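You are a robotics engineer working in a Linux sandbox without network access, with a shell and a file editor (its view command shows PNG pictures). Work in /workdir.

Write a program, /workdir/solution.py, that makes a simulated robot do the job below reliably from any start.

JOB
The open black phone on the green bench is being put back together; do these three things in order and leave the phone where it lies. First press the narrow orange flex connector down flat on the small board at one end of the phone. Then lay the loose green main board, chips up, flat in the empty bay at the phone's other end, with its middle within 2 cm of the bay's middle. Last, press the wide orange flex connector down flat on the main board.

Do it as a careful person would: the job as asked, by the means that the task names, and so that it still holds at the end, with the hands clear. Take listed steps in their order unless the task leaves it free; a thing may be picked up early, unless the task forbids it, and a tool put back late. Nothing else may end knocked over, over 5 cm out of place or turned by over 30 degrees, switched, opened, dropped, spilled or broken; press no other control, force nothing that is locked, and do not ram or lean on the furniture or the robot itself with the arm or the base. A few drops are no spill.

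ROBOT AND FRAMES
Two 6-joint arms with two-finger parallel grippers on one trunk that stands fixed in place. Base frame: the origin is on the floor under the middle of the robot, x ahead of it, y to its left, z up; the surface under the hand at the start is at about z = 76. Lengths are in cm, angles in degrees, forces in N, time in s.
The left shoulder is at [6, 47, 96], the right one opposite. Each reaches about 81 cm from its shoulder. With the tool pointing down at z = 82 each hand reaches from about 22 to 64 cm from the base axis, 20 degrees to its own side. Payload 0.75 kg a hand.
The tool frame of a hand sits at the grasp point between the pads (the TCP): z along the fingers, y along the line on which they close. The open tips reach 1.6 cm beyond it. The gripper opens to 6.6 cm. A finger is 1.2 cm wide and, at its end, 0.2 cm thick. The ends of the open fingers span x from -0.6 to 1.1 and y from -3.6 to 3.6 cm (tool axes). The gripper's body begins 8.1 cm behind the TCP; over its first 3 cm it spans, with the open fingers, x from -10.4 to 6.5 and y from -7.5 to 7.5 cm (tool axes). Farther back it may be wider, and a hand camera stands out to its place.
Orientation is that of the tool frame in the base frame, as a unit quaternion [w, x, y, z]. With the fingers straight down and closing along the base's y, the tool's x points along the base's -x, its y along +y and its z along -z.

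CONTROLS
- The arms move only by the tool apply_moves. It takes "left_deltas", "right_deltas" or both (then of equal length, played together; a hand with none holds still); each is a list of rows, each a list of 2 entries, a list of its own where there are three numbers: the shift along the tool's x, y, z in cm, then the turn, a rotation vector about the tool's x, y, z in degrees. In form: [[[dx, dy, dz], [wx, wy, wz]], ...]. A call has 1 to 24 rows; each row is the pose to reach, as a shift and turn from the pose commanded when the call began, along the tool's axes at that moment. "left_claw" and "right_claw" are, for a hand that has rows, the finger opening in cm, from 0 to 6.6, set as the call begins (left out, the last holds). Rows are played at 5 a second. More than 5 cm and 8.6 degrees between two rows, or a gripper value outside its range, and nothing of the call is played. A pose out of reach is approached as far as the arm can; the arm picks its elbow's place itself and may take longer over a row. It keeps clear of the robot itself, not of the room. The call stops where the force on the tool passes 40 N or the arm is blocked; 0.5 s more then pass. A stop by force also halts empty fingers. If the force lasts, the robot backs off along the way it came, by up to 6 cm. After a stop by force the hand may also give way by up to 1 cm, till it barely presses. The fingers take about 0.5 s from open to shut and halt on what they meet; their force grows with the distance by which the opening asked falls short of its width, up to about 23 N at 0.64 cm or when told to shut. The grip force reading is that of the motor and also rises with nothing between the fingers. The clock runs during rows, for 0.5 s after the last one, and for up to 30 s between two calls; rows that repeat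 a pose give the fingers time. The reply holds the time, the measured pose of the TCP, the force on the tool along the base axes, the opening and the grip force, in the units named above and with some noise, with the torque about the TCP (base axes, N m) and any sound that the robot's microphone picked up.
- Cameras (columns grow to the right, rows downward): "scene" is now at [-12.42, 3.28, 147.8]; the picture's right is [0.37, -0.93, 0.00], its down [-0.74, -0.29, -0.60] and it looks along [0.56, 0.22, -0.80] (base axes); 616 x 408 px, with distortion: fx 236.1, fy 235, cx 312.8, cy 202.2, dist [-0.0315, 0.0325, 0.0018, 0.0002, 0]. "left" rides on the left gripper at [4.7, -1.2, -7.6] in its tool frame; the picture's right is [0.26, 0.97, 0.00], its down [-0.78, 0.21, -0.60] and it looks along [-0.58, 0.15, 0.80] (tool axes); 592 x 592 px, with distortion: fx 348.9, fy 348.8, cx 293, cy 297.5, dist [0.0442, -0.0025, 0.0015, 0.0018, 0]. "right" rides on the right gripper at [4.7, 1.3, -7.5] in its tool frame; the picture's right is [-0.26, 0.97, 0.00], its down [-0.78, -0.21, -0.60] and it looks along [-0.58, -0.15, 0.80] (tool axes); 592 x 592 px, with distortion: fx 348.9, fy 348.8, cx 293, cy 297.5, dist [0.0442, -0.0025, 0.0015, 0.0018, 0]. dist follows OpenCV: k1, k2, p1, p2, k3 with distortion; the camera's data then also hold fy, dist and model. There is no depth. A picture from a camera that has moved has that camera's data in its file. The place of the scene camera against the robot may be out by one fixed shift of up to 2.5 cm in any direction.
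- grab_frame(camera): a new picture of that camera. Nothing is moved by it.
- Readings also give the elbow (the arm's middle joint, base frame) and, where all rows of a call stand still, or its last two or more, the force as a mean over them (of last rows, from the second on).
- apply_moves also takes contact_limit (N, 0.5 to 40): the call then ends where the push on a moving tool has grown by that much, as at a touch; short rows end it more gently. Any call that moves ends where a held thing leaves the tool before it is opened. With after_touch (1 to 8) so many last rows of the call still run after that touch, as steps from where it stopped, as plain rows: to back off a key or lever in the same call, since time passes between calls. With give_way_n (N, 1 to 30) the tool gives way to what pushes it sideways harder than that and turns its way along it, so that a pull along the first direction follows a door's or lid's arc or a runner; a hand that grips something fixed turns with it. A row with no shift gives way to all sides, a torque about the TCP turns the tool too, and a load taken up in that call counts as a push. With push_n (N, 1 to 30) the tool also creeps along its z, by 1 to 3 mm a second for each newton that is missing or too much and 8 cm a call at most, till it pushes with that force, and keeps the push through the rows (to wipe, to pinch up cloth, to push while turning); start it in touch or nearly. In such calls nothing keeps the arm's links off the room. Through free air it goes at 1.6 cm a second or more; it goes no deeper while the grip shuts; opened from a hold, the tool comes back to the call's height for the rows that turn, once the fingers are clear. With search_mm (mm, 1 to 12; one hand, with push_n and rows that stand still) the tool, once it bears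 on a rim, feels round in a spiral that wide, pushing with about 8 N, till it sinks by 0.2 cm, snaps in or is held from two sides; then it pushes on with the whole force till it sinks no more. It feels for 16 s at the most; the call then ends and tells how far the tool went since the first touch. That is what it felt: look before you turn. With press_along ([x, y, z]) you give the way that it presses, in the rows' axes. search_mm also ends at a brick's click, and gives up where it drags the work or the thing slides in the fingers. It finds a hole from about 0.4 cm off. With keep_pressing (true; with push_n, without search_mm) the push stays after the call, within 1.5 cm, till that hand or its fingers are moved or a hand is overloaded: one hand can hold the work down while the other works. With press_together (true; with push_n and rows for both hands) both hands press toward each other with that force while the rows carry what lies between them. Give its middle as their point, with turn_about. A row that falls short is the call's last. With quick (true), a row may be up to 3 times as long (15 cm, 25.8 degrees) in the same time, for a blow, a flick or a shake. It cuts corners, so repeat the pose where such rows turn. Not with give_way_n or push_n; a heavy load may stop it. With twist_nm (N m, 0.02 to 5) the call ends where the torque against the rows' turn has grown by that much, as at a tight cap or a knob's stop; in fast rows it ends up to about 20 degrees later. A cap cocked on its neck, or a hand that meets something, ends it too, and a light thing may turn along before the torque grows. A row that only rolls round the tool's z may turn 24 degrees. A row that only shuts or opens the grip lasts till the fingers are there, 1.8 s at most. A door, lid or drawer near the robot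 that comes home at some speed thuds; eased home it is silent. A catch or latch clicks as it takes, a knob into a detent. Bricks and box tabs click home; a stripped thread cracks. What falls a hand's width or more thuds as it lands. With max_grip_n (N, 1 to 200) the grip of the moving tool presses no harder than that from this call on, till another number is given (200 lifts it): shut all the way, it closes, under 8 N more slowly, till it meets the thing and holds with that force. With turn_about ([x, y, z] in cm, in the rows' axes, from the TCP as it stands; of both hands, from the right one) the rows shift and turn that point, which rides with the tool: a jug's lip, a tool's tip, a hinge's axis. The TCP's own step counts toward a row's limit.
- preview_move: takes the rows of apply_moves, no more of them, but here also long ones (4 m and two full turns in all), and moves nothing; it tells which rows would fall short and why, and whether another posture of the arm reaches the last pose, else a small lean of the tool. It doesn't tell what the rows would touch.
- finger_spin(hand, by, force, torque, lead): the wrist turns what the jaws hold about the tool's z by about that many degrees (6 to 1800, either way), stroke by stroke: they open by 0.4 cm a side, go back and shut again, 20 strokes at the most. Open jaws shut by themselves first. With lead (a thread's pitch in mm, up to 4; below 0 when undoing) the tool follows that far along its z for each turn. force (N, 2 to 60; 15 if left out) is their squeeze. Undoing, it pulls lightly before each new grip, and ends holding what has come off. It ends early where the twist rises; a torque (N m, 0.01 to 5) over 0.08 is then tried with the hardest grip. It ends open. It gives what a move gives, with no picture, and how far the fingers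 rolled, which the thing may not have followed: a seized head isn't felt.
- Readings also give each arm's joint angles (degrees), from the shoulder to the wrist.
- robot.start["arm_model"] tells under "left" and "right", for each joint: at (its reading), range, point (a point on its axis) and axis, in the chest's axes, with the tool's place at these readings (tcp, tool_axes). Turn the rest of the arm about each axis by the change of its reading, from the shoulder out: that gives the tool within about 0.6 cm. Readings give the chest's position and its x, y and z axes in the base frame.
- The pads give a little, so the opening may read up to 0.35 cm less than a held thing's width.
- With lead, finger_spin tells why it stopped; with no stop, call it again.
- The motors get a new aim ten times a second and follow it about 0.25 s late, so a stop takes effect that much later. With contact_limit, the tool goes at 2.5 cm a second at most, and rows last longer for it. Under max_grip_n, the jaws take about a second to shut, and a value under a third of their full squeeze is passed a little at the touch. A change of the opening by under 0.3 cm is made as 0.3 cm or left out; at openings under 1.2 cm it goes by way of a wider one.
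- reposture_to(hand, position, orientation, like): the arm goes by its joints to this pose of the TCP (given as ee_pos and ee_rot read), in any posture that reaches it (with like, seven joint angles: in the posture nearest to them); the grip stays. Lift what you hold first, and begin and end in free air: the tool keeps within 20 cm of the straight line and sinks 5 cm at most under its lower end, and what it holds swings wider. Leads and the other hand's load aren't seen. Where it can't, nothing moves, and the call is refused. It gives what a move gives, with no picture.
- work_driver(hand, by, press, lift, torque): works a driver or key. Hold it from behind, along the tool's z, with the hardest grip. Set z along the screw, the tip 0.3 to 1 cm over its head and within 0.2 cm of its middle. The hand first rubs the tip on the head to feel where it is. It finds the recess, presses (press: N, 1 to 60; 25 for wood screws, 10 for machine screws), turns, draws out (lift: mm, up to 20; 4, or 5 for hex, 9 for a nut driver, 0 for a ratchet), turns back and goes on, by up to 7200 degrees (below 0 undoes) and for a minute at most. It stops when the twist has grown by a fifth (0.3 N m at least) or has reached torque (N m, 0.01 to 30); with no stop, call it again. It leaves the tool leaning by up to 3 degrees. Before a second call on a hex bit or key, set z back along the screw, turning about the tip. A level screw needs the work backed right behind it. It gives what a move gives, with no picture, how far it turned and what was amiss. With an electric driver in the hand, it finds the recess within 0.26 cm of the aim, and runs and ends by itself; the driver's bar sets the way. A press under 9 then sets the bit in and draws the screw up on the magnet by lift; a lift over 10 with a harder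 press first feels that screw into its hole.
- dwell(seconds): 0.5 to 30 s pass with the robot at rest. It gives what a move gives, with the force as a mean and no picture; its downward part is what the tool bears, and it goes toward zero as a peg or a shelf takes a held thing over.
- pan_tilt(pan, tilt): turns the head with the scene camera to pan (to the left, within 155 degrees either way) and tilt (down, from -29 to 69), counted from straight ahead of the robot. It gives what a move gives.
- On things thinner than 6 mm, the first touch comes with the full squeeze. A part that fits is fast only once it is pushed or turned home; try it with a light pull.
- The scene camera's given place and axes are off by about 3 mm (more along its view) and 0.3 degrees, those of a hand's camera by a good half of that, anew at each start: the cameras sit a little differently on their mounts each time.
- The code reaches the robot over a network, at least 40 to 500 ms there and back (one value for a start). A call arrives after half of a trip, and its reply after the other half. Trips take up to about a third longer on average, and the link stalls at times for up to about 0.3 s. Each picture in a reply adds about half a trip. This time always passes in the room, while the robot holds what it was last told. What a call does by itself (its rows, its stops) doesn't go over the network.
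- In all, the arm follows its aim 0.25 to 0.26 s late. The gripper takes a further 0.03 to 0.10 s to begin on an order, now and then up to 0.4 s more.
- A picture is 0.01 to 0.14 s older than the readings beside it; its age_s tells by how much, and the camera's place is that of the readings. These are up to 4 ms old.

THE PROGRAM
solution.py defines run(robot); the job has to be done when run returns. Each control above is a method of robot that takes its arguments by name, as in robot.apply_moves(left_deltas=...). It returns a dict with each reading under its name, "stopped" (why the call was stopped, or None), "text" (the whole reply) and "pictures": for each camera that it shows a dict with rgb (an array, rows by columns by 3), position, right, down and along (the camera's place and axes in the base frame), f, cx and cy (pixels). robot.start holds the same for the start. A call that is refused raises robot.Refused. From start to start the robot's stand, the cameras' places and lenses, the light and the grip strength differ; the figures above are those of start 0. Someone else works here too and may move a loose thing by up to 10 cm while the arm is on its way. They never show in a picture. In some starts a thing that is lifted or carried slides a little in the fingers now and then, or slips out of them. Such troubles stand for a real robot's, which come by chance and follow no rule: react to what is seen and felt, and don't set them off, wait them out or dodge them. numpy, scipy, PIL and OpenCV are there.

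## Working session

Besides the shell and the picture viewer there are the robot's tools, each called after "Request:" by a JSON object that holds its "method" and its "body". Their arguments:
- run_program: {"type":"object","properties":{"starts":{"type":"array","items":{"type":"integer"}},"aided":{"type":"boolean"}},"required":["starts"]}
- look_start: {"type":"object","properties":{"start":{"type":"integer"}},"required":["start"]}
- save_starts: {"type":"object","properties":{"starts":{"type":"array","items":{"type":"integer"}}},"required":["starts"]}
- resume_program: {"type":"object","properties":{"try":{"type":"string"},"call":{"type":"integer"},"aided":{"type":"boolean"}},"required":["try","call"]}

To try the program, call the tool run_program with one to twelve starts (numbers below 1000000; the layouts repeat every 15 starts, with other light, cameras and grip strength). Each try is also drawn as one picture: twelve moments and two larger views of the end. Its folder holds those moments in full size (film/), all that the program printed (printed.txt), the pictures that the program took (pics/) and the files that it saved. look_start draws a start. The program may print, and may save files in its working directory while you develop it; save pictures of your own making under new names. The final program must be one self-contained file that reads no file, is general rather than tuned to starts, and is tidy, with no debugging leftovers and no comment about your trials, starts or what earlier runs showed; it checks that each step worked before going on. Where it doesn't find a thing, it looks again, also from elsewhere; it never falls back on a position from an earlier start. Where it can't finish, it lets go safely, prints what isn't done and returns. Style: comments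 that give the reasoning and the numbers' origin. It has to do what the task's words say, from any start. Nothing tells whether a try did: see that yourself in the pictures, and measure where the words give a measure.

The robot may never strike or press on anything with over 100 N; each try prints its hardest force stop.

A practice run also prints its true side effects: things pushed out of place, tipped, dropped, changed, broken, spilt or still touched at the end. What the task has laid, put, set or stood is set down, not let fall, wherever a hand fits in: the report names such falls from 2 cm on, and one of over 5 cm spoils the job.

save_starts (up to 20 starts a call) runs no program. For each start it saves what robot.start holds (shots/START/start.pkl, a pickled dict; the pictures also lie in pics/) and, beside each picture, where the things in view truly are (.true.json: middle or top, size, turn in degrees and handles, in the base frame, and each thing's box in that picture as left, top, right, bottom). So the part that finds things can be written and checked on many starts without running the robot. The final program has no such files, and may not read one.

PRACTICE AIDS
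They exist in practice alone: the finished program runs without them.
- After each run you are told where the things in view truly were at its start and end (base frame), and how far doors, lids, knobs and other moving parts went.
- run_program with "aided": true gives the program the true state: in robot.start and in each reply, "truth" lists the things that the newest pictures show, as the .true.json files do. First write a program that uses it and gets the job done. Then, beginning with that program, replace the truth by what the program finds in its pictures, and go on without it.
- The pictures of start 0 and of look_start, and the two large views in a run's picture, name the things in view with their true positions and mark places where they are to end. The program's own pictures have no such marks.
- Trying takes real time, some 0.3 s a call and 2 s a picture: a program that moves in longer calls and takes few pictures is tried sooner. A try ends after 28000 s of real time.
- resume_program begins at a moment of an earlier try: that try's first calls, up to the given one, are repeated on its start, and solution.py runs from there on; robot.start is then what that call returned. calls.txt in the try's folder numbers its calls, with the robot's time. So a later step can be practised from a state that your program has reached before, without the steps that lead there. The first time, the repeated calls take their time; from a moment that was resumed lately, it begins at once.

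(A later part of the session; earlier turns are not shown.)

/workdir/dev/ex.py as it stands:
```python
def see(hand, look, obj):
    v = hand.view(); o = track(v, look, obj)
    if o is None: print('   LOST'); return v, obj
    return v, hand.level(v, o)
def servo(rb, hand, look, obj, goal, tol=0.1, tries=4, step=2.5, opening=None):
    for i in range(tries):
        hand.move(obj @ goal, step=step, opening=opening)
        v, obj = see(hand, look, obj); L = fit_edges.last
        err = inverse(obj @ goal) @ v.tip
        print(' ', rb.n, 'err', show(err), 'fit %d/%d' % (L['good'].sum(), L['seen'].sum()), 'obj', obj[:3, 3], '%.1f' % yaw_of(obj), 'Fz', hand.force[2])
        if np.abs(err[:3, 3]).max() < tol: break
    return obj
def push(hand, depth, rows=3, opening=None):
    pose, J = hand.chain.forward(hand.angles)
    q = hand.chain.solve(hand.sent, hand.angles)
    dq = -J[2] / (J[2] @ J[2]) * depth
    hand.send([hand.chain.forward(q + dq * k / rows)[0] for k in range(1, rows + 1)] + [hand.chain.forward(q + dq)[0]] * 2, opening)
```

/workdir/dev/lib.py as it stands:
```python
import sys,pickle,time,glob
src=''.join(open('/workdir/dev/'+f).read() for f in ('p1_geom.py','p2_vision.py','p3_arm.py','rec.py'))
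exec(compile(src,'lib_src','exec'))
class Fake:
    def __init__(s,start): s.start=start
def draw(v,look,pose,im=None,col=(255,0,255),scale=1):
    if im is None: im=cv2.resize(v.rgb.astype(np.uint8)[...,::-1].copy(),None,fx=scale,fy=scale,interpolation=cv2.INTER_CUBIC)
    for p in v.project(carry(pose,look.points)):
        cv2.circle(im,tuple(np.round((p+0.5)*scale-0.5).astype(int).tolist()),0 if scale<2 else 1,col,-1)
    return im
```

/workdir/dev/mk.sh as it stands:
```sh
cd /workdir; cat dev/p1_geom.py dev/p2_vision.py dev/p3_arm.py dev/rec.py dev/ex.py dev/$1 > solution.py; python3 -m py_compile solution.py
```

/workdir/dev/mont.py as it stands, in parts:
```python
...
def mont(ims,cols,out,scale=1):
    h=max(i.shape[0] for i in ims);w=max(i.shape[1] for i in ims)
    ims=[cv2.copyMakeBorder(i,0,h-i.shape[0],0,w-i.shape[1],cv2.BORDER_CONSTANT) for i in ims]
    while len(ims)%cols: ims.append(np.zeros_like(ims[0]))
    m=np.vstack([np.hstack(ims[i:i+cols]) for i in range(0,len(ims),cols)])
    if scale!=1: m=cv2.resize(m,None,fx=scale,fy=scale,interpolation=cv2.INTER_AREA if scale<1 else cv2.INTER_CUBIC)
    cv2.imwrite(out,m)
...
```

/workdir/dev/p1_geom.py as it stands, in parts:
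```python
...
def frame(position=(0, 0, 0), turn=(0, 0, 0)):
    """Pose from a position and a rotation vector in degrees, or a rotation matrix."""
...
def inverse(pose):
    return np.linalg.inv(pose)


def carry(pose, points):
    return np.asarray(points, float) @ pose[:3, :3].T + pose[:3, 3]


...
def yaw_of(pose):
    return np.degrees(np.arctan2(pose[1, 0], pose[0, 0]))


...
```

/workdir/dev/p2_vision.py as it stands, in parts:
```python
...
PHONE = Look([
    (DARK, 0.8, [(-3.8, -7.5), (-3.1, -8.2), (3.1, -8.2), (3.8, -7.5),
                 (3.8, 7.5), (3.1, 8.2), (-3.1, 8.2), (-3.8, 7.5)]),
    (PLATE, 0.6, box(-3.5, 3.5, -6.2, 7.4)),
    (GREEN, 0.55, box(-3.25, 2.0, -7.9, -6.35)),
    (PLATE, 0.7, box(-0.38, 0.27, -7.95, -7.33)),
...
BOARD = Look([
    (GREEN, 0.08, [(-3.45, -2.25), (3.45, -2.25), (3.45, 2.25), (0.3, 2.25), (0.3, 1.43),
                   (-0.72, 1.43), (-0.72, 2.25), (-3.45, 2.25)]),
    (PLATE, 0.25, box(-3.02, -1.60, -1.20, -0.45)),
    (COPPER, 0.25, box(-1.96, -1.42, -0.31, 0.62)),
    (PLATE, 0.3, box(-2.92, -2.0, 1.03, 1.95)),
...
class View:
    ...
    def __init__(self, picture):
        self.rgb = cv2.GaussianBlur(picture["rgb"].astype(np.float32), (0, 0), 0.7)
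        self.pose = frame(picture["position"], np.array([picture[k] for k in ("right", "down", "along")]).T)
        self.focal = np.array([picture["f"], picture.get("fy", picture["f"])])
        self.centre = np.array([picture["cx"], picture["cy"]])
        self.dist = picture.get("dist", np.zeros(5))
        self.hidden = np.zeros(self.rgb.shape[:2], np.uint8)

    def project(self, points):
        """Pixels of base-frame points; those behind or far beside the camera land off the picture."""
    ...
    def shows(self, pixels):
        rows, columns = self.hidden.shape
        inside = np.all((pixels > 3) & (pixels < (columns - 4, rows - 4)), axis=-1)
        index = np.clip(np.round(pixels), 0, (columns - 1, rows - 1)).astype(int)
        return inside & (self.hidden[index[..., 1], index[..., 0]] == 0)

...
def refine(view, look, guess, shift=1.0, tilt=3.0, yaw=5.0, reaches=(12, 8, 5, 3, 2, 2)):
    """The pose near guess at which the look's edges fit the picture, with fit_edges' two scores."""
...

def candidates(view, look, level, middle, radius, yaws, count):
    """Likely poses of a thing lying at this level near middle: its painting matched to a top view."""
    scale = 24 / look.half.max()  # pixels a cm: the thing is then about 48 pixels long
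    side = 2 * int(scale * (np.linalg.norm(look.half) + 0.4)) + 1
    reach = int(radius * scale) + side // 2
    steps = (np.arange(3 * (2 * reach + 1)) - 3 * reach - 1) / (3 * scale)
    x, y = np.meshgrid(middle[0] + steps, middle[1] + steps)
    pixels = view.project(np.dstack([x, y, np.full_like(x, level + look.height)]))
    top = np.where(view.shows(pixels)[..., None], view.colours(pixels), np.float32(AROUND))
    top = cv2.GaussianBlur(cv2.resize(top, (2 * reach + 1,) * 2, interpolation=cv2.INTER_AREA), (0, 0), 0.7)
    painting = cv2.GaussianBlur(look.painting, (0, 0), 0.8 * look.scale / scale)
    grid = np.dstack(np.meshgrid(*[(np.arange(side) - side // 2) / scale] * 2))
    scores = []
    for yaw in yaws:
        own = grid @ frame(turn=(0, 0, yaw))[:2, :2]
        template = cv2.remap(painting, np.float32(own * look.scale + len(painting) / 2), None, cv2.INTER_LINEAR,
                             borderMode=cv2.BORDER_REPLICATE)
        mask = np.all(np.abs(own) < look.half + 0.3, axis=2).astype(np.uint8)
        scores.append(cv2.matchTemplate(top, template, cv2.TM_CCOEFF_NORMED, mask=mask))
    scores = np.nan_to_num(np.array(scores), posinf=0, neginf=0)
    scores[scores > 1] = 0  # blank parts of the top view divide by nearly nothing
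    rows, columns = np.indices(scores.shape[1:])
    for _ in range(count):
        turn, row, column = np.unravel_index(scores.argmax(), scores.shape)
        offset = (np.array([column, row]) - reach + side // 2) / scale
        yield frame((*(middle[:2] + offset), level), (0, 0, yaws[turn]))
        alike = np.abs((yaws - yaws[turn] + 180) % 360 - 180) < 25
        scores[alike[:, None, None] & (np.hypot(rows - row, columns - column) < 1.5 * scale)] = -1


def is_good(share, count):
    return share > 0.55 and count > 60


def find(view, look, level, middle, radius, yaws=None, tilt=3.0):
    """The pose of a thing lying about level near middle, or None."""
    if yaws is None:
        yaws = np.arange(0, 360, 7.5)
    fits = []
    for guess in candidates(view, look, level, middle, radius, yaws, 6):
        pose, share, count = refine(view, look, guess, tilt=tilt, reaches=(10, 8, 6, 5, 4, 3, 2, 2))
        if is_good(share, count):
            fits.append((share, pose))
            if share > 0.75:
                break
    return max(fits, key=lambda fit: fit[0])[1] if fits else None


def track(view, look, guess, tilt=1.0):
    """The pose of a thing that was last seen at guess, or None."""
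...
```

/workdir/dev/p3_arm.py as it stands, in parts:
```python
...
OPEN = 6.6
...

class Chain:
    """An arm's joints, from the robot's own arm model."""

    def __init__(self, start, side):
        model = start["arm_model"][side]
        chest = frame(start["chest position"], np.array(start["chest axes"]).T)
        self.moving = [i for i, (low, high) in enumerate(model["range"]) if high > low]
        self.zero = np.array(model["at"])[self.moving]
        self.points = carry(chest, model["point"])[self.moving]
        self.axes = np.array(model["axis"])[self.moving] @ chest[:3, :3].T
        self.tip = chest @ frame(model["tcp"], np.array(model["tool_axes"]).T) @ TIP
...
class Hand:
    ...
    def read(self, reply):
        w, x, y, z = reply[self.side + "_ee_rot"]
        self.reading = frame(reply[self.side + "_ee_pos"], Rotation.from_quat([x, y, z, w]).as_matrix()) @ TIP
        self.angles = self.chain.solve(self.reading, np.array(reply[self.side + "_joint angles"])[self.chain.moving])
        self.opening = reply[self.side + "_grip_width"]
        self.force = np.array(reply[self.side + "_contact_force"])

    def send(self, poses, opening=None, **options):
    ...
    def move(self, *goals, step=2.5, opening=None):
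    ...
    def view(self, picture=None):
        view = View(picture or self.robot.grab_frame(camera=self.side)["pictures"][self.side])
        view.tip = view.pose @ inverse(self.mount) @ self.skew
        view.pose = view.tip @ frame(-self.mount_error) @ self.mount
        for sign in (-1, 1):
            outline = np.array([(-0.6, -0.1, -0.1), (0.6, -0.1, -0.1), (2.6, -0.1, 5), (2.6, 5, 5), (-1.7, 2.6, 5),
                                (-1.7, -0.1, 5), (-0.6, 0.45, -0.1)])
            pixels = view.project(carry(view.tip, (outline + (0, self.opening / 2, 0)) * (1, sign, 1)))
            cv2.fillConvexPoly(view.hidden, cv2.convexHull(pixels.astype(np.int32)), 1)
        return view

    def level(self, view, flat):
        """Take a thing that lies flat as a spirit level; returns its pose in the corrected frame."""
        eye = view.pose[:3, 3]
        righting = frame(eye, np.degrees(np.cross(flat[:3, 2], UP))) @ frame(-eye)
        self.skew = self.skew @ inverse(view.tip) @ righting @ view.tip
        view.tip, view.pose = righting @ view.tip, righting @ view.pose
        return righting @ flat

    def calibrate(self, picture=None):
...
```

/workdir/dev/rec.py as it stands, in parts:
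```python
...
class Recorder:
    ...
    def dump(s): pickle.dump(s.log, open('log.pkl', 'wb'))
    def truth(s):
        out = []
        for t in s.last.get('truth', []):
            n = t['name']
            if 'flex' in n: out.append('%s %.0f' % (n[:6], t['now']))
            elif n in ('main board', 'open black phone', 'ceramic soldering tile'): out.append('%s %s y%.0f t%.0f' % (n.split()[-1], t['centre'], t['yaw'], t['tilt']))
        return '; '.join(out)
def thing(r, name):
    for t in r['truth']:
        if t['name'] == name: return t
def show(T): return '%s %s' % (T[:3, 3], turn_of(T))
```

View /workdir/v/a.png

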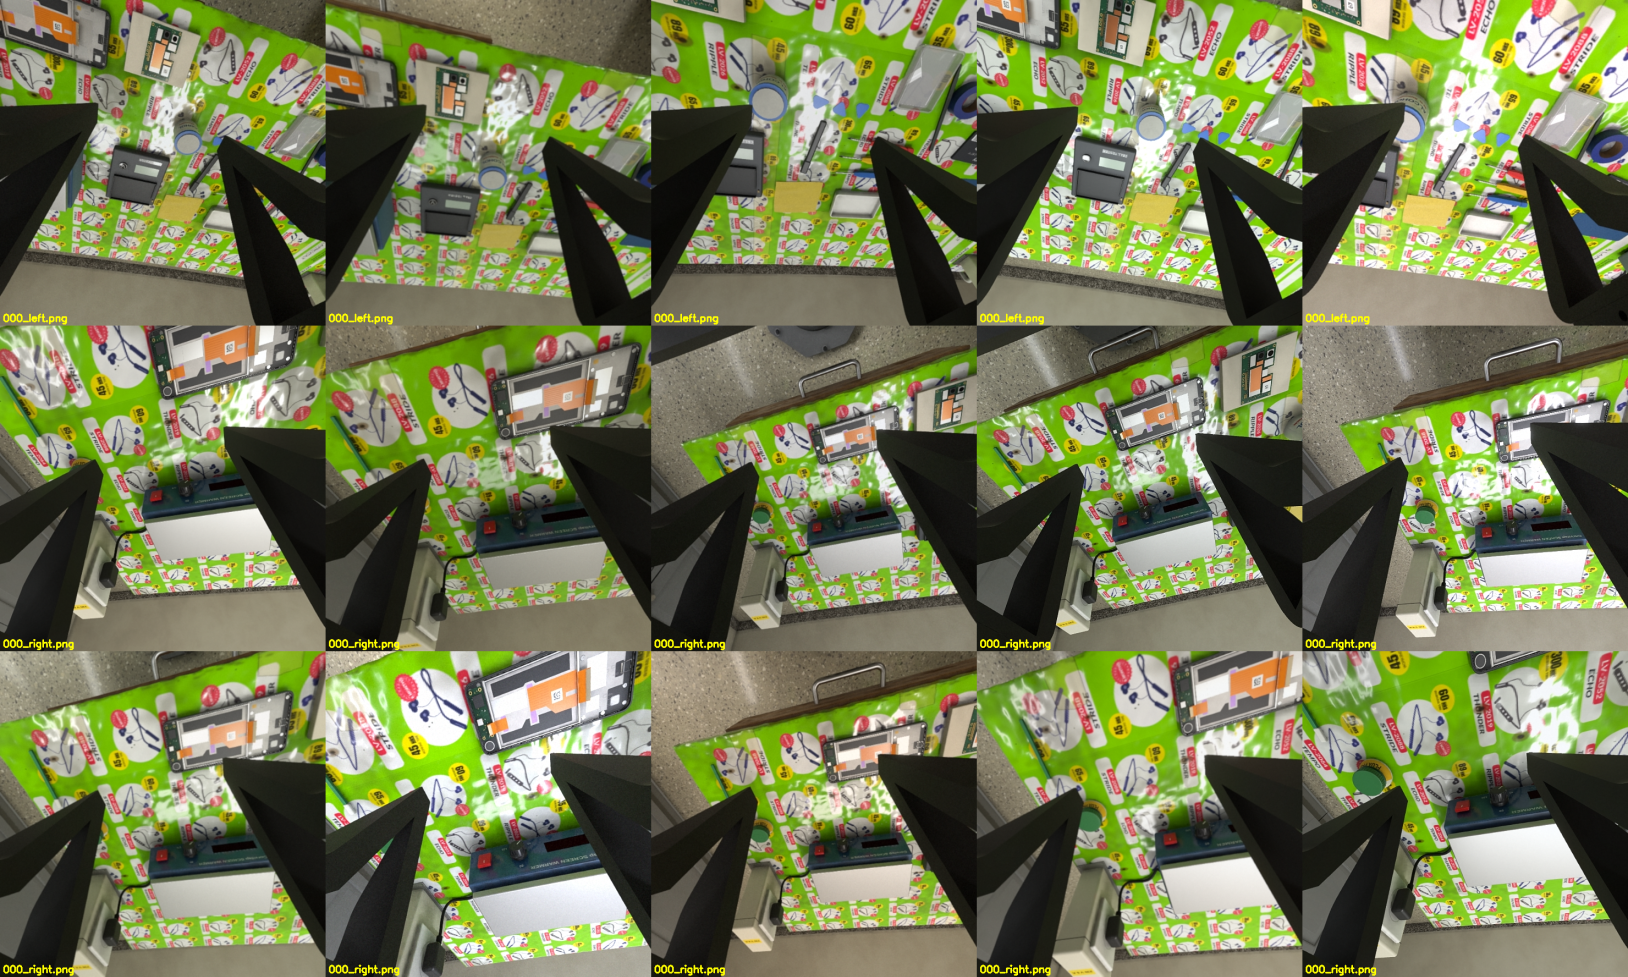

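```bash
cd /workdir; python3 - <<'E'
import re
p='dev/p3_arm.py'; s=open(p).read()
old=s[s.index("        for sign in (-1, 1):\n            outline"):s.index("        return view\n")]
new='''        for sign in (-1, 1):
            end, shaft = view.project(carry(view.tip, (FINGER + (0, self.opening / 2, 0)) * (1, sign, 1)))
            outline = np.vstack([end, end + 8 * (shaft - end)])
            cv2.fillConvexPoly(view.hidden, cv2.convexHull(outline.astype(np.int32)), 1)
'''
s=s.replace(old,new)
s=s.replace("\n\nclass Chain","""FINGER = np.array([[(-0.6, -0.1, -0.1), (0.6, -0.1, -0.1), (0.6, 0.45, -0.1), (-0.6, 0.45, -0.1)],
                   [(-1.2, -0.1, 2.6), (1.6, -0.1, 2.6), (1.6, 1.6, 2.6), (-1.2, 1.6, 2.6)]])


class Chain""",1)
open(p,'w').write(s)
p='dev/p2_vision.py'; s=open(p).read()
s=s.replace("""(0, 0), 0.7)
    painting = cv2.GaussianBlur(look.painting, (0, 0), 0.8 * look.scale / scale)""","""(0, 0), 0.7) @ HUES
    painting = cv2.GaussianBlur(look.painting, (0, 0), 0.8 * look.scale / scale) @ HUES""")
s=s.replace("def candidates(","HUES = np.float32([(0.2, 0.2, 0.2), (1, -1, 0), (0.3, 0.3, -0.6)]).T\n\n\ndef candidates(")
open(p,'w').write(s)
E
cat > dev/sets.py <<'E'
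exec(open('/workdir/dev/lib.py').read())
import json,os
def tpose(t,look):
    if look is PHONE: return frame((*t['centre'][:2],76),(0,0,t['yaw']+90))
    return frame((*t['centre'][:2],t['foot_top_z'][0]),(0,0,t['yaw']+90))
def start_views(ns=range(15)):
    for n in ns:
        s=pickle.load(open('/workdir/shots/%d/start.pkl'%n,'rb'))
        for side in('left','right'):
            h=Hand(Fake(s),side); h.calibrate(s['pictures'][side]); v=h.view(s['pictures'][side])
            t=json.load(open('/workdir/shots/%d/pics/000_scene.true.json'%n))['things']
            yield '%d%s'%(n,side[0]),v,{x['name']:x for x in t}
def run_views(d):
    log=pickle.load(open(d+'/log.pkl','rb')); s=log[0][2]; H={}
    T={x['name']:x for x in s.get('truth',[])}
    for side in('left','right'):
        H[side]=Hand(Fake(s),side); H[side].calibrate(s['pictures'][side])
    for i,(name,kw,r) in enumerate(log):
        T.update({x['name']:x for x in r.get('truth',[])})
        if name=='grab_frame':
            if kw['camera'] in H: yield '%s_%d%s'%(d.split('/')[-1][:3],i,kw['camera'][0]),H[kw['camera']].view(r['pictures'][kw['camera']]),dict(T)
        elif 'left_ee_pos' in r:
            for h in H.values(): h.read(r)
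E
cat > dev/t5.py <<'E'
exec(open('/workdir/dev/sets.py').read())
import itertools
ims=[]
for name,v,T in itertools.chain(start_views(),run_views('/workdir/runs/002_start6'),run_views('/workdir/runs/005_start0')):
    out=name
    for look,key in((PHONE,'open black phone'),(BOARD,'main board')):
        tp=tpose(T[key],look); vis=v.shows(v.project(carry(tp,look.points))).mean()
        if vis<0.3: continue
        res=[]
        for i,g in enumerate(candidates(v,look,tp[2,3],tp[:2,3]+(3,-4),14,np.arange(0,360,7.5),6)):
            p,s,n=refine(v,look,g,reaches=(10,8,6,5,4,3,2,2))
            ok=np.linalg.norm(g[:2,3]-tp[:2,3])<3.5 and abs(yaw_of(inverse(tp)@g))<12
            res.append((ok,s,n))
        r=[i for i,x in enumerate(res) if x[0]]
        out+=' | %s vis %.2f rank %s %s wrong %.2f'%(key[-5:],vis,r[:1],'%.2f %d'%res[r[0]][1:] if r else '',max([x[1] for x in res if not x[0] and x[2]>60] or [0]))
    print(out)
    if len(ims)<6:
        im=v.rgb.astype(np.uint8)[...,::-1].copy(); im[v.hidden>0]//=2; im[v.hidden>0,2]+=100; ims.append(im)
sys.path.append('/workdir/dev'); from mont import mont; mont(ims,3,'/workdir/v/a.png',0.6)
E
python3 dev/t5.py
```

```text
0l | phone vis 0.86 rank [0] 0.94 218 wrong 0.00 | board vis 1.00 rank [0] 0.98 319 wrong 0.24
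0r | phone vis 0.96 rank [0] 0.92 220 wrong 0.00
1l | phone vis 0.49 rank [1] 0.95 139 wrong 0.69 | board vis 1.00 rank [0] 0.94 306 wrong 0.20
1r | phone vis 0.93 rank [0] 0.90 257 wrong 0.28
2l
2r | phone vis 0.90 rank [0] 0.95 244 wrong 0.32 | board vis 0.98 rank [0] 0.92 281 wrong 0.27
3l | board vis 0.58 rank [0] 0.98 284 wrong 0.24
3r | phone vis 1.00 rank [0] 0.95 275 wrong 0.36 | board vis 0.70 rank []  wrong 0.94
4l | board vis 0.39 rank []  wrong 0.00
4r | phone vis 0.40 rank [0] 0.94 99 wrong 0.00
5l | board vis 0.48 rank [0] 0.99 183 wrong 0.33
5r | phone vis 1.00 rank [0] 0.91 251 wrong 0.25
6l
6r | phone vis 0.93 rank [0] 0.91 256 wrong 0.30
7l | phone vis 0.37 rank [0] 0.98 128 wrong 0.00 | board vis 1.00 rank []  wrong 0.22
7r | phone vis 0.77 rank [0] 0.90 186 wrong 0.00
8l | phone vis 0.96 rank [0] 0.96 266 wrong 0.33 | board vis 1.00 rank [2] 0.91 298 wrong 0.29
8r | phone vis 0.73 rank [0] 0.90 208 wrong 0.00
9l | board vis 0.44 rank [0] 0.99 178 wrong 0.00
9r
10l | phone vis 0.58 rank [0] 0.95 165 wrong 0.31 | board vis 1.00 rank [0] 0.97 315 wrong 0.33
10r | phone vis 0.58 rank [0] 0.93 111 wrong 0.29
11l | phone vis 0.96 rank [0] 0.95 268 wrong 0.28 | board vis 1.00 rank [0] 0.90 295 wrong 0.26
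11r | phone vis 1.00 rank [0] 0.91 263 wrong 0.31
12l | board vis 0.56 rank [0] 0.98 190 wrong 0.35
12r | phone vis 0.77 rank [0] 0.91 160 wrong 0.00
13l | phone vis 0.44 rank [0] 0.93 120 wrong 0.00 | board vis 1.00 rank [0] 0.98 318 wrong 0.21
13r | phone vis 1.00 rank [0] 0.92 266 wrong 0.31
14l | phone vis 0.43 rank [3] 0.91 72 wrong 0.00 | board vis 1.00 rank [0] 0.97 309 wrong 0.19
14r | phone vis 0.63 rank [0] 0.91 106 wrong 0.00Traceback (most recent call last):
  File "/workdir/dev/t5.py", line 4, in <module>
    for name,v,T in itertools.chain(start_views(),run_views('/workdir/runs/002_start6'),run_views('/workdir/runs/005_start0')):
                    ~~~~~~~~~~~~~~~^^^^^^^^^^^^^^^^^^^^^^^^^^^^^^^^^^^^^^^^^^^^^^^^^^^^^^^^^^^^^^^^^^^^^^^^^^^^^^^^^^^^^^^^^^^
  File "<string>", line 14, in run_views
KeyError: 2
```

View /workdir/v/a.png

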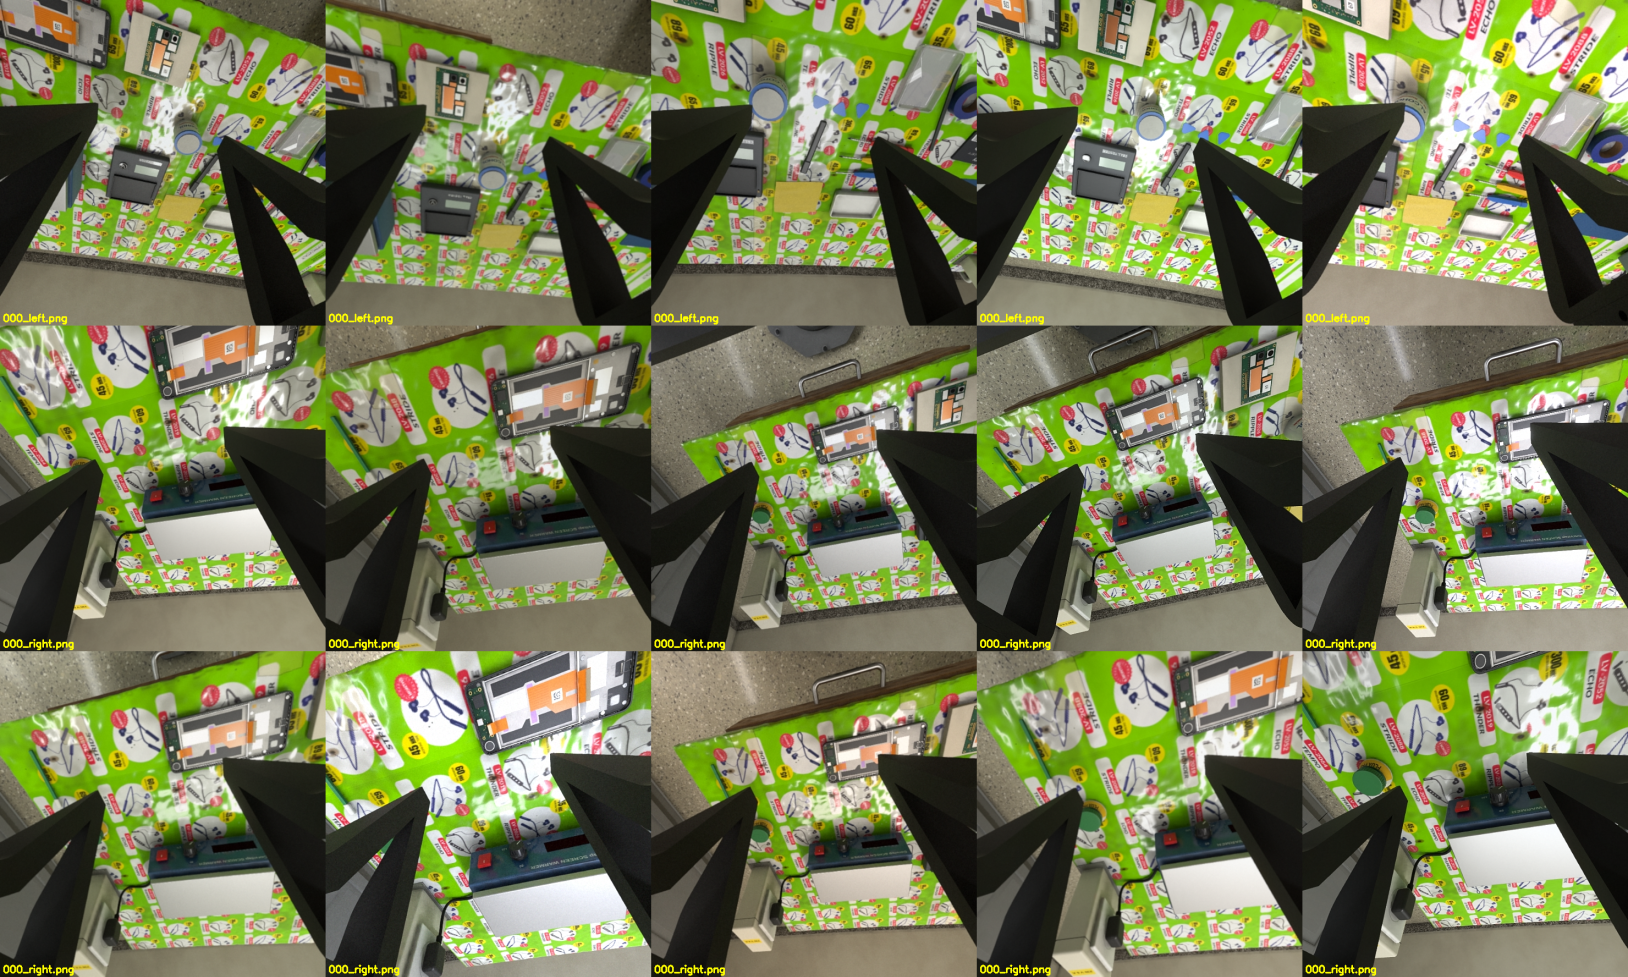

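```bash
cd /workdir; sed -i 's/return share > 0.55 and count > 60/return share > 0.6 and count > 50/; s/if share > 0.75:/if share > 0.8:/' dev/p2_vision.py; sh dev/mk.sh e4.py
```

```text
(no output)
```

Request:
{"method": "run_program", "body": {"starts": [0], "aided": true}}

```text
start 0: the program crashed; ended at 28 s after 27 calls; force stops 0; side effects: phone main is still touched; solder tile is still touched; picture: runs/006_start0/film.png
truly, at the start (base frame, cm): narrow flex connector middle [34.0, -8.5, 76.8], turned to 22.0 degrees (shut 0.0, open 100.0); main board middle [32.0, 14.0, 77.4], turned -90.0 degrees; main board bay top [33.0, 3.6, 76.3], turned -89.0 degrees; wide flex connector middle [33.1, 1.7, 76.9], turned to 24.0 degrees (shut 0.0, open 100.0); charging board middle [32.4, -9.1, 76.5], turned -90.0 degrees; open black phone middle [33.0, -2.0, 76.4], turned -90.0 degrees; warmer dial middle [50.5, -9.5, 79.8], turned to 0.0 degrees (shut 0.0, open 270.0); warmer switch middle [51.1, -14.8, 79.8], turned to -11.0 degrees (shut -11.0, open 11.0); ceramic soldering tile middle [32.0, 14.0, 76.6], turned -90.0 degrees; alcohol dabber pot middle [43.5, 22.5, 78.6], turned -90.0 degrees; flux jar lid middle [45.0, -27.0, 78.8], turned -90.0 degrees; screen warmer middle [58.0, -7.0, 80.5], turned -90.0 degrees; flux jar middle [45.0, -27.0, 77.5], turned -90.0 degrees; flux swab middle [34.1, -31.0, 76.3], turned -4.0 degrees; test button middle [54.2, 12.1, 78.0], slid to -0.0 (shut 0.0, open 0.2); opening pick middle [43.9, 30.1, 76.1], turned 10.0 degrees
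truly, at the end (base frame, cm): narrow flex connector middle [34.0, -8.5, 76.8], turned to 22.0 degrees (shut 0.0, open 100.0); main board middle [32.1, 13.9, 77.4], turned -92.0 degrees; main board bay top [33.0, 3.6, 76.3], turned -89.0 degrees; wide flex connector middle [33.1, 1.7, 76.9], turned to 24.0 degrees (shut 0.0, open 100.0); ceramic soldering tile middle [32.1, 13.6, 76.6], turned -89.0 degrees; alcohol dabber pot middle [43.5, 22.5, 78.6], turned -90.0 degrees; open black phone middle [33.0, -2.0, 76.4], turned -90.0 degrees; flux jar lid middle [45.0, -27.0, 78.8], turned -90.0 degrees; flux swab middle [34.1, -31.0, 76.3], turned -4.0 degrees; opening pick middle [43.9, 30.1, 76.1], turned 10.0 degrees; flux jar middle [45.0, -27.0, 77.5], turned -90.0 degrees; charging board middle [32.4, -9.1, 76.5], turned -90.0 degrees; test button middle [54.2, 12.1, 78.0], slid to -0.0 (shut 0.0, open 0.2); opening pick middle [44.8, 33.7, 76.1], turned -40.0 degrees; bench drawer middle [41.3, -4.2, 65.9], slid to 0.0 (shut 0.0, open 32.0); warmer switch middle [51.1, -14.8, 79.8], turned to -11.0 degrees (shut -11.0, open 11.0)
truly, parts that move: narrow flex connector turns from 0 (shut) to 100 (open) degrees: 22 at the start, 22 to 22 on the way, 22 at the end; wide flex connector turns from 0 (shut) to 100 (open) degrees: 24 at the start, 24 to 24 on the way, 24 at the end; warmer dial turns from 0 (shut) to 270 (open) degrees: 0 at the start, 0 to 0 on the way, 0 at the end; warmer switch turns from -11 (shut) to 11 (open) degrees: -11 at the start, -11 to -11 on the way, -11 at the end; test button slides from 0 (shut) to 2 (open) mm: -0 at the start, -0 to -0 on the way, -0 at the end; bench drawer slides from 0 (shut) to 320 (open) mm: 0 at the start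, 0 to 0 on the way, 0 at the end
1.0 [-0.1  -0.09 -0.04]
0.7619047619047619 [-0.16  0.06  0.07]
[32.53 -1.89 76.09] [-0.77  0.9  -1.46] 0.7073804100000001
[32.95 -1.55 75.99] [-0.    0.   -1.46] [0.14 0.13 0.09] [ 0.71 -0.91  0.26]
[32.34 14.5  77.34] [ 0.72 -0.95 -1.82] 2.445628727
  5 err [ 0.09  0.43 -0.25] [ 0.17 -0.65 -0.76] fit 230/326 obj [32.13 14.21 77.23] -1.0 Fz -4.4
  7 err [-0.03  0.01  0.1 ] [0.19 0.02 0.2 ] fit 231/326 obj [32.17 14.23 77.23] -1.0 Fz 1.0
  9 err [0.09 0.01 0.21] [-0.36 -0.34  0.1 ] fit 249/326 obj [32.21 14.18 77.27] -0.9 Fz 5.9
  11 err [ 0.    0.13 -0.02] [0.08 0.03 0.08] fit 241/326 obj [32.22 14.17 77.28] -0.9 Fz 2.1
  13 err [-0.17 -0.04 -0.06] [-0.01  0.14 -0.25] fit 251/326 obj [32.24 14.13 77.29] -0.9 Fz 3.0
  15 err [ 0.03  0.05 -0.05] [0.03 0.04 0.07] fit 251/326 obj [32.2  14.15 77.27] -0.9 Fz 3.3
  17 err [-0.1   0.03 -0.  ] [ 0.38  0.13 -0.01] fit 247/326 obj [32.25 14.17 77.31] -0.9 Fz 4.7
19 tip [-2.31  0.04  0.07] [ 0.41  0.16 -0.  ] read [29.97 14.24 77.36] F [ 1.3 -1.   5.5] narrow 22; board [32.0, 14.0, 77.4] y-90 t0; wide f 24; tile [32.0, 14.0, 76.6] y-90 t0; phone [33.0, -2.0, 76.4] y-90 t0
21 tip [-2.31  0.03  0.04] [ 0.36  0.12 -0.02] read [29.97 14.23 77.33] F [-2.3  3.8 10.7] narrow 22; board [32.0, 14.0, 77.4] y-90 t0; wide f 24; tile [32.0, 14.0, 76.6] y-90 t0; phone [33.0, -2.0, 76.4] y-90 t0
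23 tip [-2.31  0.01  0.03] [ 0.15 -0.18 -0.04] read [29.99 14.17 77.31] F [ 1.2  1.6 14.2] narrow 22; board [32.0, 13.9, 77.4] y-90 t0; wide f 24; tile [32.0, 13.9, 76.6] y-90 t0; phone [33.0, -2.0, 76.4] y-90 t0
25 tip [-2.31  0.01  0.03] [ 0.14 -0.17 -0.04] read [29.99 14.17 77.31] F [-1.4  3.6 18. ] narrow 22; board [32.0, 13.9, 77.4] y-90 t0; wide f 24; tile [32.0, 13.9, 76.6] y-90 t0; phone [33.0, -2.0, 76.4] y-90 t0
Traceback (most recent call last):
  File "solution.py", line 508, in run
    print(rb.n, 'tip', show(inverse(board) @ v.tip), 'w', L.opening, rb.last['left_gripper_force'], rb.truth())
                                                                     ~~~~~~~^^^^^^^^^^^^^^^^^^^^^^
KeyError: 'left_gripper_force'
```

```bash
cd /workdir; cat >> dev/ex.py <<'E'
def hide(v, pose, half=(3.6, 2.4)):
    pts = np.array([(x, y, z) for x in (-half[0], half[0]) for y in (-half[1], half[1]) for z in (0, 0.3)])
    import copy
    w = copy.copy(v); w.hidden = v.hidden.copy()
    cv2.fillConvexPoly(w.hidden, cv2.convexHull(v.project(carry(pose, pts)).astype(np.int32)), 1)
    return w
def both(rb, L, phone, held, tag=''):
    v = L.view()
    b, s, n = refine(v, BOARD, v.tip @ held); held = inverse(v.tip) @ b
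    p, s2, n2 = refine(hide(v, b), PHONE, phone, shift=0.3, tilt=0.3, yaw=1, reaches=(8, 5, 3, 2, 2))
    if s2 > 0.6: phone = p
    print(rb.n, tag, 'board', show(inverse(phone) @ b), '%.2f %d | %.2f %d' % (s, n, s2, n2), 'held', show(held), 'w', L.opening, 'Fz', L.force[2])
    print('       ', phone[:3, 3], rb.truth())
    return phone, held
def slant(y, z, a):
    # board pose with its near lower edge at (y, z), tilted by a
    return frame((0, y, z), (a, 0, 0)) @ frame((0, 2.25, 0))
E
cat > dev/e5.py <<'E'
def run(robot):
    rb = Recorder(robot)
    X = thing(robot.start, 'open black phone')['centre'][0]
    try:
        L, R = Hand(rb, 'left'), Hand(rb, 'right')
        for h in (L, R): print(h.calibrate(robot.start['pictures'][h.side]), h.mount_error)
        R.move(frame((X, -25, 95)))
        L.move(frame((X + 3, 8, 92), (0, 15, 0)))
        v = L.view()
        phone = find(v, PHONE, 76, np.array([X, 0]), 10)
        phone = L.level(v, phone)
        board = find(v, BOARD, 77.2, np.array([X, 12]), 10)
        G = -2.3
        board = servo(rb, L, BOARD, board, frame((G, 0, 4)), 0.3, opening=5.6)
        board = servo(rb, L, BOARD, board, frame((G, 0, 0.8)), 0.15)
        board = servo(rb, L, BOARD, board, frame((G, 0, 0.0)), 1, step=0.4)
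        L.send([L.sent] * 5, 0)
        v, board = see(L, BOARD, board)
        print(rb.n, 'tip', show(inverse(board) @ v.tip), 'w', L.opening, rb.truth())
        held = inverse(v.tip) @ board
        L.move(frame((0, 0, 1.0)) @ L.tip, step=0.5)
        phone, held = both(rb, L, phone, held, 'lift')
        L.move(phone @ slant(4.6, 2.2, 0) @ frame((2, 0, 0)) @ inverse(held))
        v = L.view(); phone = track(hide(v, v.tip @ held), PHONE, phone); phone = L.level(v, phone)
        for y, z, a in ((4.6, 2, 8), (4.5, 1.2, 8), (4.4, 0.55, 8), (4.0, 0.5, 8), (3.7, 0.45, 8), (3.45, 0.45, 8), (3.35, 0.4, 8), (3.35, 0.3, 8)):
            L.move(phone @ slant(y, z, a) @ inverse(held), step=0.5)
            phone, held = both(rb, L, phone, held, 'aim %s' % slant(y, z, a)[:3, 3])
        L.send([L.sent] * 5, L.opening + 0.6)
        phone, held = both(rb, L, phone, held, 'open')
        b = L.tip @ held
        L.move(frame((0, 0, 1.5)) @ L.tip, step=0.5)
        phone, held = both(rb, L, phone, inverse(L.tip) @ b, 'up')
        L.move(phone @ frame((3, 4, 4)), opening=OPEN)
        phone, held = both(rb, L, phone, inverse(L.tip) @ b, 'away')
    finally:
        rb.dump()
E
sh dev/mk.sh e5.py
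```

```text
(no output)
```

Request:
{"method": "run_program", "body": {"starts": [0], "aided": true}}

```text
start 0: the program ran to its end; ended at 42 s after 41 calls; force stops 0; side effects: none; picture: runs/007_start0/film.png
truly, at the start (base frame, cm): narrow flex connector middle [34.0, -8.5, 76.8], turned to 22.0 degrees (shut 0.0, open 100.0); main board middle [32.0, 14.0, 77.4], turned -90.0 degrees; main board bay top [33.0, 3.6, 76.3], turned -89.0 degrees; wide flex connector middle [33.1, 1.7, 76.9], turned to 24.0 degrees (shut 0.0, open 100.0); charging board middle [32.4, -9.1, 76.5], turned -90.0 degrees; open black phone middle [33.0, -2.0, 76.4], turned -90.0 degrees; warmer dial middle [50.5, -9.5, 79.8], turned to 0.0 degrees (shut 0.0, open 270.0); warmer switch middle [51.1, -14.8, 79.8], turned to -11.0 degrees (shut -11.0, open 11.0); ceramic soldering tile middle [32.0, 14.0, 76.6], turned -90.0 degrees; alcohol dabber pot middle [43.5, 22.5, 78.6], turned -90.0 degrees; flux jar lid middle [45.0, -27.0, 78.8], turned -90.0 degrees; screen warmer middle [58.0, -7.0, 80.5], turned -90.0 degrees; flux jar middle [45.0, -27.0, 77.5], turned -90.0 degrees; flux swab middle [34.1, -31.0, 76.3], turned -4.0 degrees; test button middle [54.2, 12.1, 78.0], slid to -0.0 (shut 0.0, open 0.2); opening pick middle [43.9, 30.1, 76.1], turned 10.0 degrees
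truly, at the end (base frame, cm): narrow flex connector middle [33.9, -8.9, 76.8], turned to 22.0 degrees (shut 0.0, open 100.0); main board middle [32.7, 3.2, 76.7], turned -91.0 degrees; main board bay top [32.7, 3.2, 76.3], turned -87.0 degrees; wide flex connector middle [32.8, 1.2, 77.0], turned to 31.9 degrees (shut 0.0, open 100.0); open black phone middle [32.8, -2.4, 76.4], turned -89.0 degrees; charging board middle [32.3, -9.5, 76.5], turned -89.0 degrees; ceramic soldering tile middle [32.0, 14.5, 76.6], turned -90.0 degrees; bench drawer middle [41.3, -4.2, 65.9], slid to 0.0 (shut 0.0, open 32.0); warmer dial middle [50.5, -9.5, 79.8], turned to 0.0 degrees (shut 0.0, open 270.0); flux jar lid middle [45.0, -27.0, 78.8], turned -90.0 degrees; flux swab middle [34.1, -31.0, 76.3], turned -4.0 degrees; test button middle [54.2, 12.1, 78.0], slid to -0.0 (shut 0.0, open 0.2); warmer switch middle [51.1, -14.8, 79.8], turned to -11.0 degrees (shut -11.0, open 11.0); alcohol dabber pot middle [43.5, 22.5, 78.6], turned -90.0 degrees; flux jar middle [45.0, -27.0, 77.5], turned -90.0 degrees; screen warmer middle [58.0, -7.0, 80.5], turned -90.0 degrees
truly, parts that move: narrow flex connector turns from 0 (shut) to 100 (open) degrees: 22 at the start, 22 to 22 on the way, 22 at the end; wide flex connector turns from 0 (shut) to 100 (open) degrees: 24 at the start, 24 to 31.9 on the way, 31.9 at the end; warmer dial turns from 0 (shut) to 270 (open) degrees: 0 at the start, 0 to 0 on the way, 0 at the end; warmer switch turns from -11 (shut) to 11 (open) degrees: -11 at the start, -11 to -11 on the way, -11 at the end; test button slides from 0 (shut) to 2 (open) mm: -0 at the start, -0 to -0 on the way, -0 at the end; power key slides from 0 (shut) to 1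 (open) mm: -0 at the start, -0 to -0 on the way, -0 at the end; bench drawer slides from 0 (shut) to 320 (open) mm: 0 at the start, 0 to 0 on the way, 0 at the end
.07 -0.01] [-0.4  -0.76  1.21] w 4.4 Fz 3.5
        [33.11 -1.83 76.09] narrow 22; board [33.0, 4.7, 77.0] y-90 t8; wide f 24; phone [33.0, -2.0, 76.4] y-90 t0; tile [32.0, 14.5, 76.6] y-90 t0
27 aim [0.   6.23 0.81] board [-0.03  6.2   0.76] [ 8.12 -0.04  0.04] 0.68 205 | 1.00 14 held [ 2.47  0.07 -0.02] [-0.22 -0.83  1.2 ] w 4.4 Fz 2.9
        [33.14 -1.82 76.1 ] narrow 22; board [33.0, 4.2, 76.9] y-90 t8; wide f 24; phone [33.0, -2.0, 76.4] y-90 t0; tile [32.0, 14.5, 76.6] y-90 t0
29 aim [0.   5.93 0.76] board [-0.01  5.9   0.78] [ 8.09 -0.02  0.01] 0.69 207 | 1.00 14 held [ 2.47  0.07 -0.01] [-0.22 -0.79  1.17] w 4.4 Fz 2.0
        [33.14 -1.82 76.1 ] narrow 22; board [33.0, 3.9, 76.9] y-90 t8; wide f 24; phone [33.0, -2.0, 76.4] y-90 t0; tile [32.0, 14.5, 76.6] y-90 t0
31 aim [0.   5.68 0.76] board [-0.08  5.69  0.82] [ 8.03 -0.11 -0.02] 0.68 205 | 1.00 15 held [ 2.47  0.07 -0.01] [-0.26 -0.85  1.18] w 4.4 Fz 2.5
        [33.14 -1.82 76.1 ] narrow 22; board [32.9, 3.7, 76.9] y-90 t8; wide f 24; phone [33.0, -2.0, 76.4] y-90 t0; tile [32.0, 14.5, 76.6] y-90 t0
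33 aim [0.   5.58 0.71] board [0.11 5.64 0.83] [ 7.98 -0.02  0.  ] 0.68 204 | 1.00 18 held [ 2.47  0.07 -0.01] [-0.31 -0.79  1.18] w 4.4 Fz 2.0
        [33.13 -1.9  76.1 ] narrow 22; board [33.1, 3.6, 77.0] y-90 t8; wide f 24; phone [33.0, -2.1, 76.4] y-90 t0; tile [32.0, 14.5, 76.6] y-90 t0
35 aim [0.   5.58 0.61] board [0.1  5.64 0.78] [ 7.68 -0.16 -0.32] 0.69 208 | 1.00 18 held [ 2.47  0.07 -0.01] [-0.29 -0.82  1.16] w 4.4 Fz 3.9
        [33.13 -2.08 76.11] narrow 22; board [33.1, 3.4, 76.9] y-90 t8; wide f 24; phone [33.0, -2.3, 76.4] y-90 t0; tile [32.0, 14.5, 76.6] y-90 t0
37 open board [0.05 5.43 0.52] [ 9.17 -0.27 -2.63] 0.37 119 | 0.79 15 held [ 2.43 -0.24 -0.23] [ 1.04 -1.18 -0.65] w 5.03 Fz -0.3
        [33.16 -2.08 76.11] narrow 22; board [32.9, 3.1, 76.7] y-91 t3; wide f 24; phone [33.0, -2.5, 76.4] y-89 t0; tile [32.0, 14.5, 76.6] y-90 t0
39 up board [0.31 5.57 0.89] [ 4.27 -0.21 -2.46] 0.33 105 | 0.91 21 held [ 2.72 -0.31 -0.88] [-4.13 -1.52  0.09] w 5.0 Fz -8.3
        [32.96 -2.22 76.04] narrow 22; board [32.7, 3.2, 76.7] y-91 t0; wide f 32; phone [32.8, -2.4, 76.4] y-89 t0; tile [32.0, 14.5, 76.6] y-90 t0
41 away board [0.32 5.62 0.42] [ 1.22  0.28 -2.3 ] 0.35 106 | 0.93 142 held [-2.65  1.83 -3.55] [ 1.3   0.24 -2.09] w 6.6 Fz 2.3
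        [32.94 -2.07 76.04] narrow 22; board [32.7, 3.2, 76.7] y-91 t0; wide f 32; phone [32.8, -2.4, 76.4] y-89 t0; tile [32.0, 14.5, 76.6] y-90 t0
```

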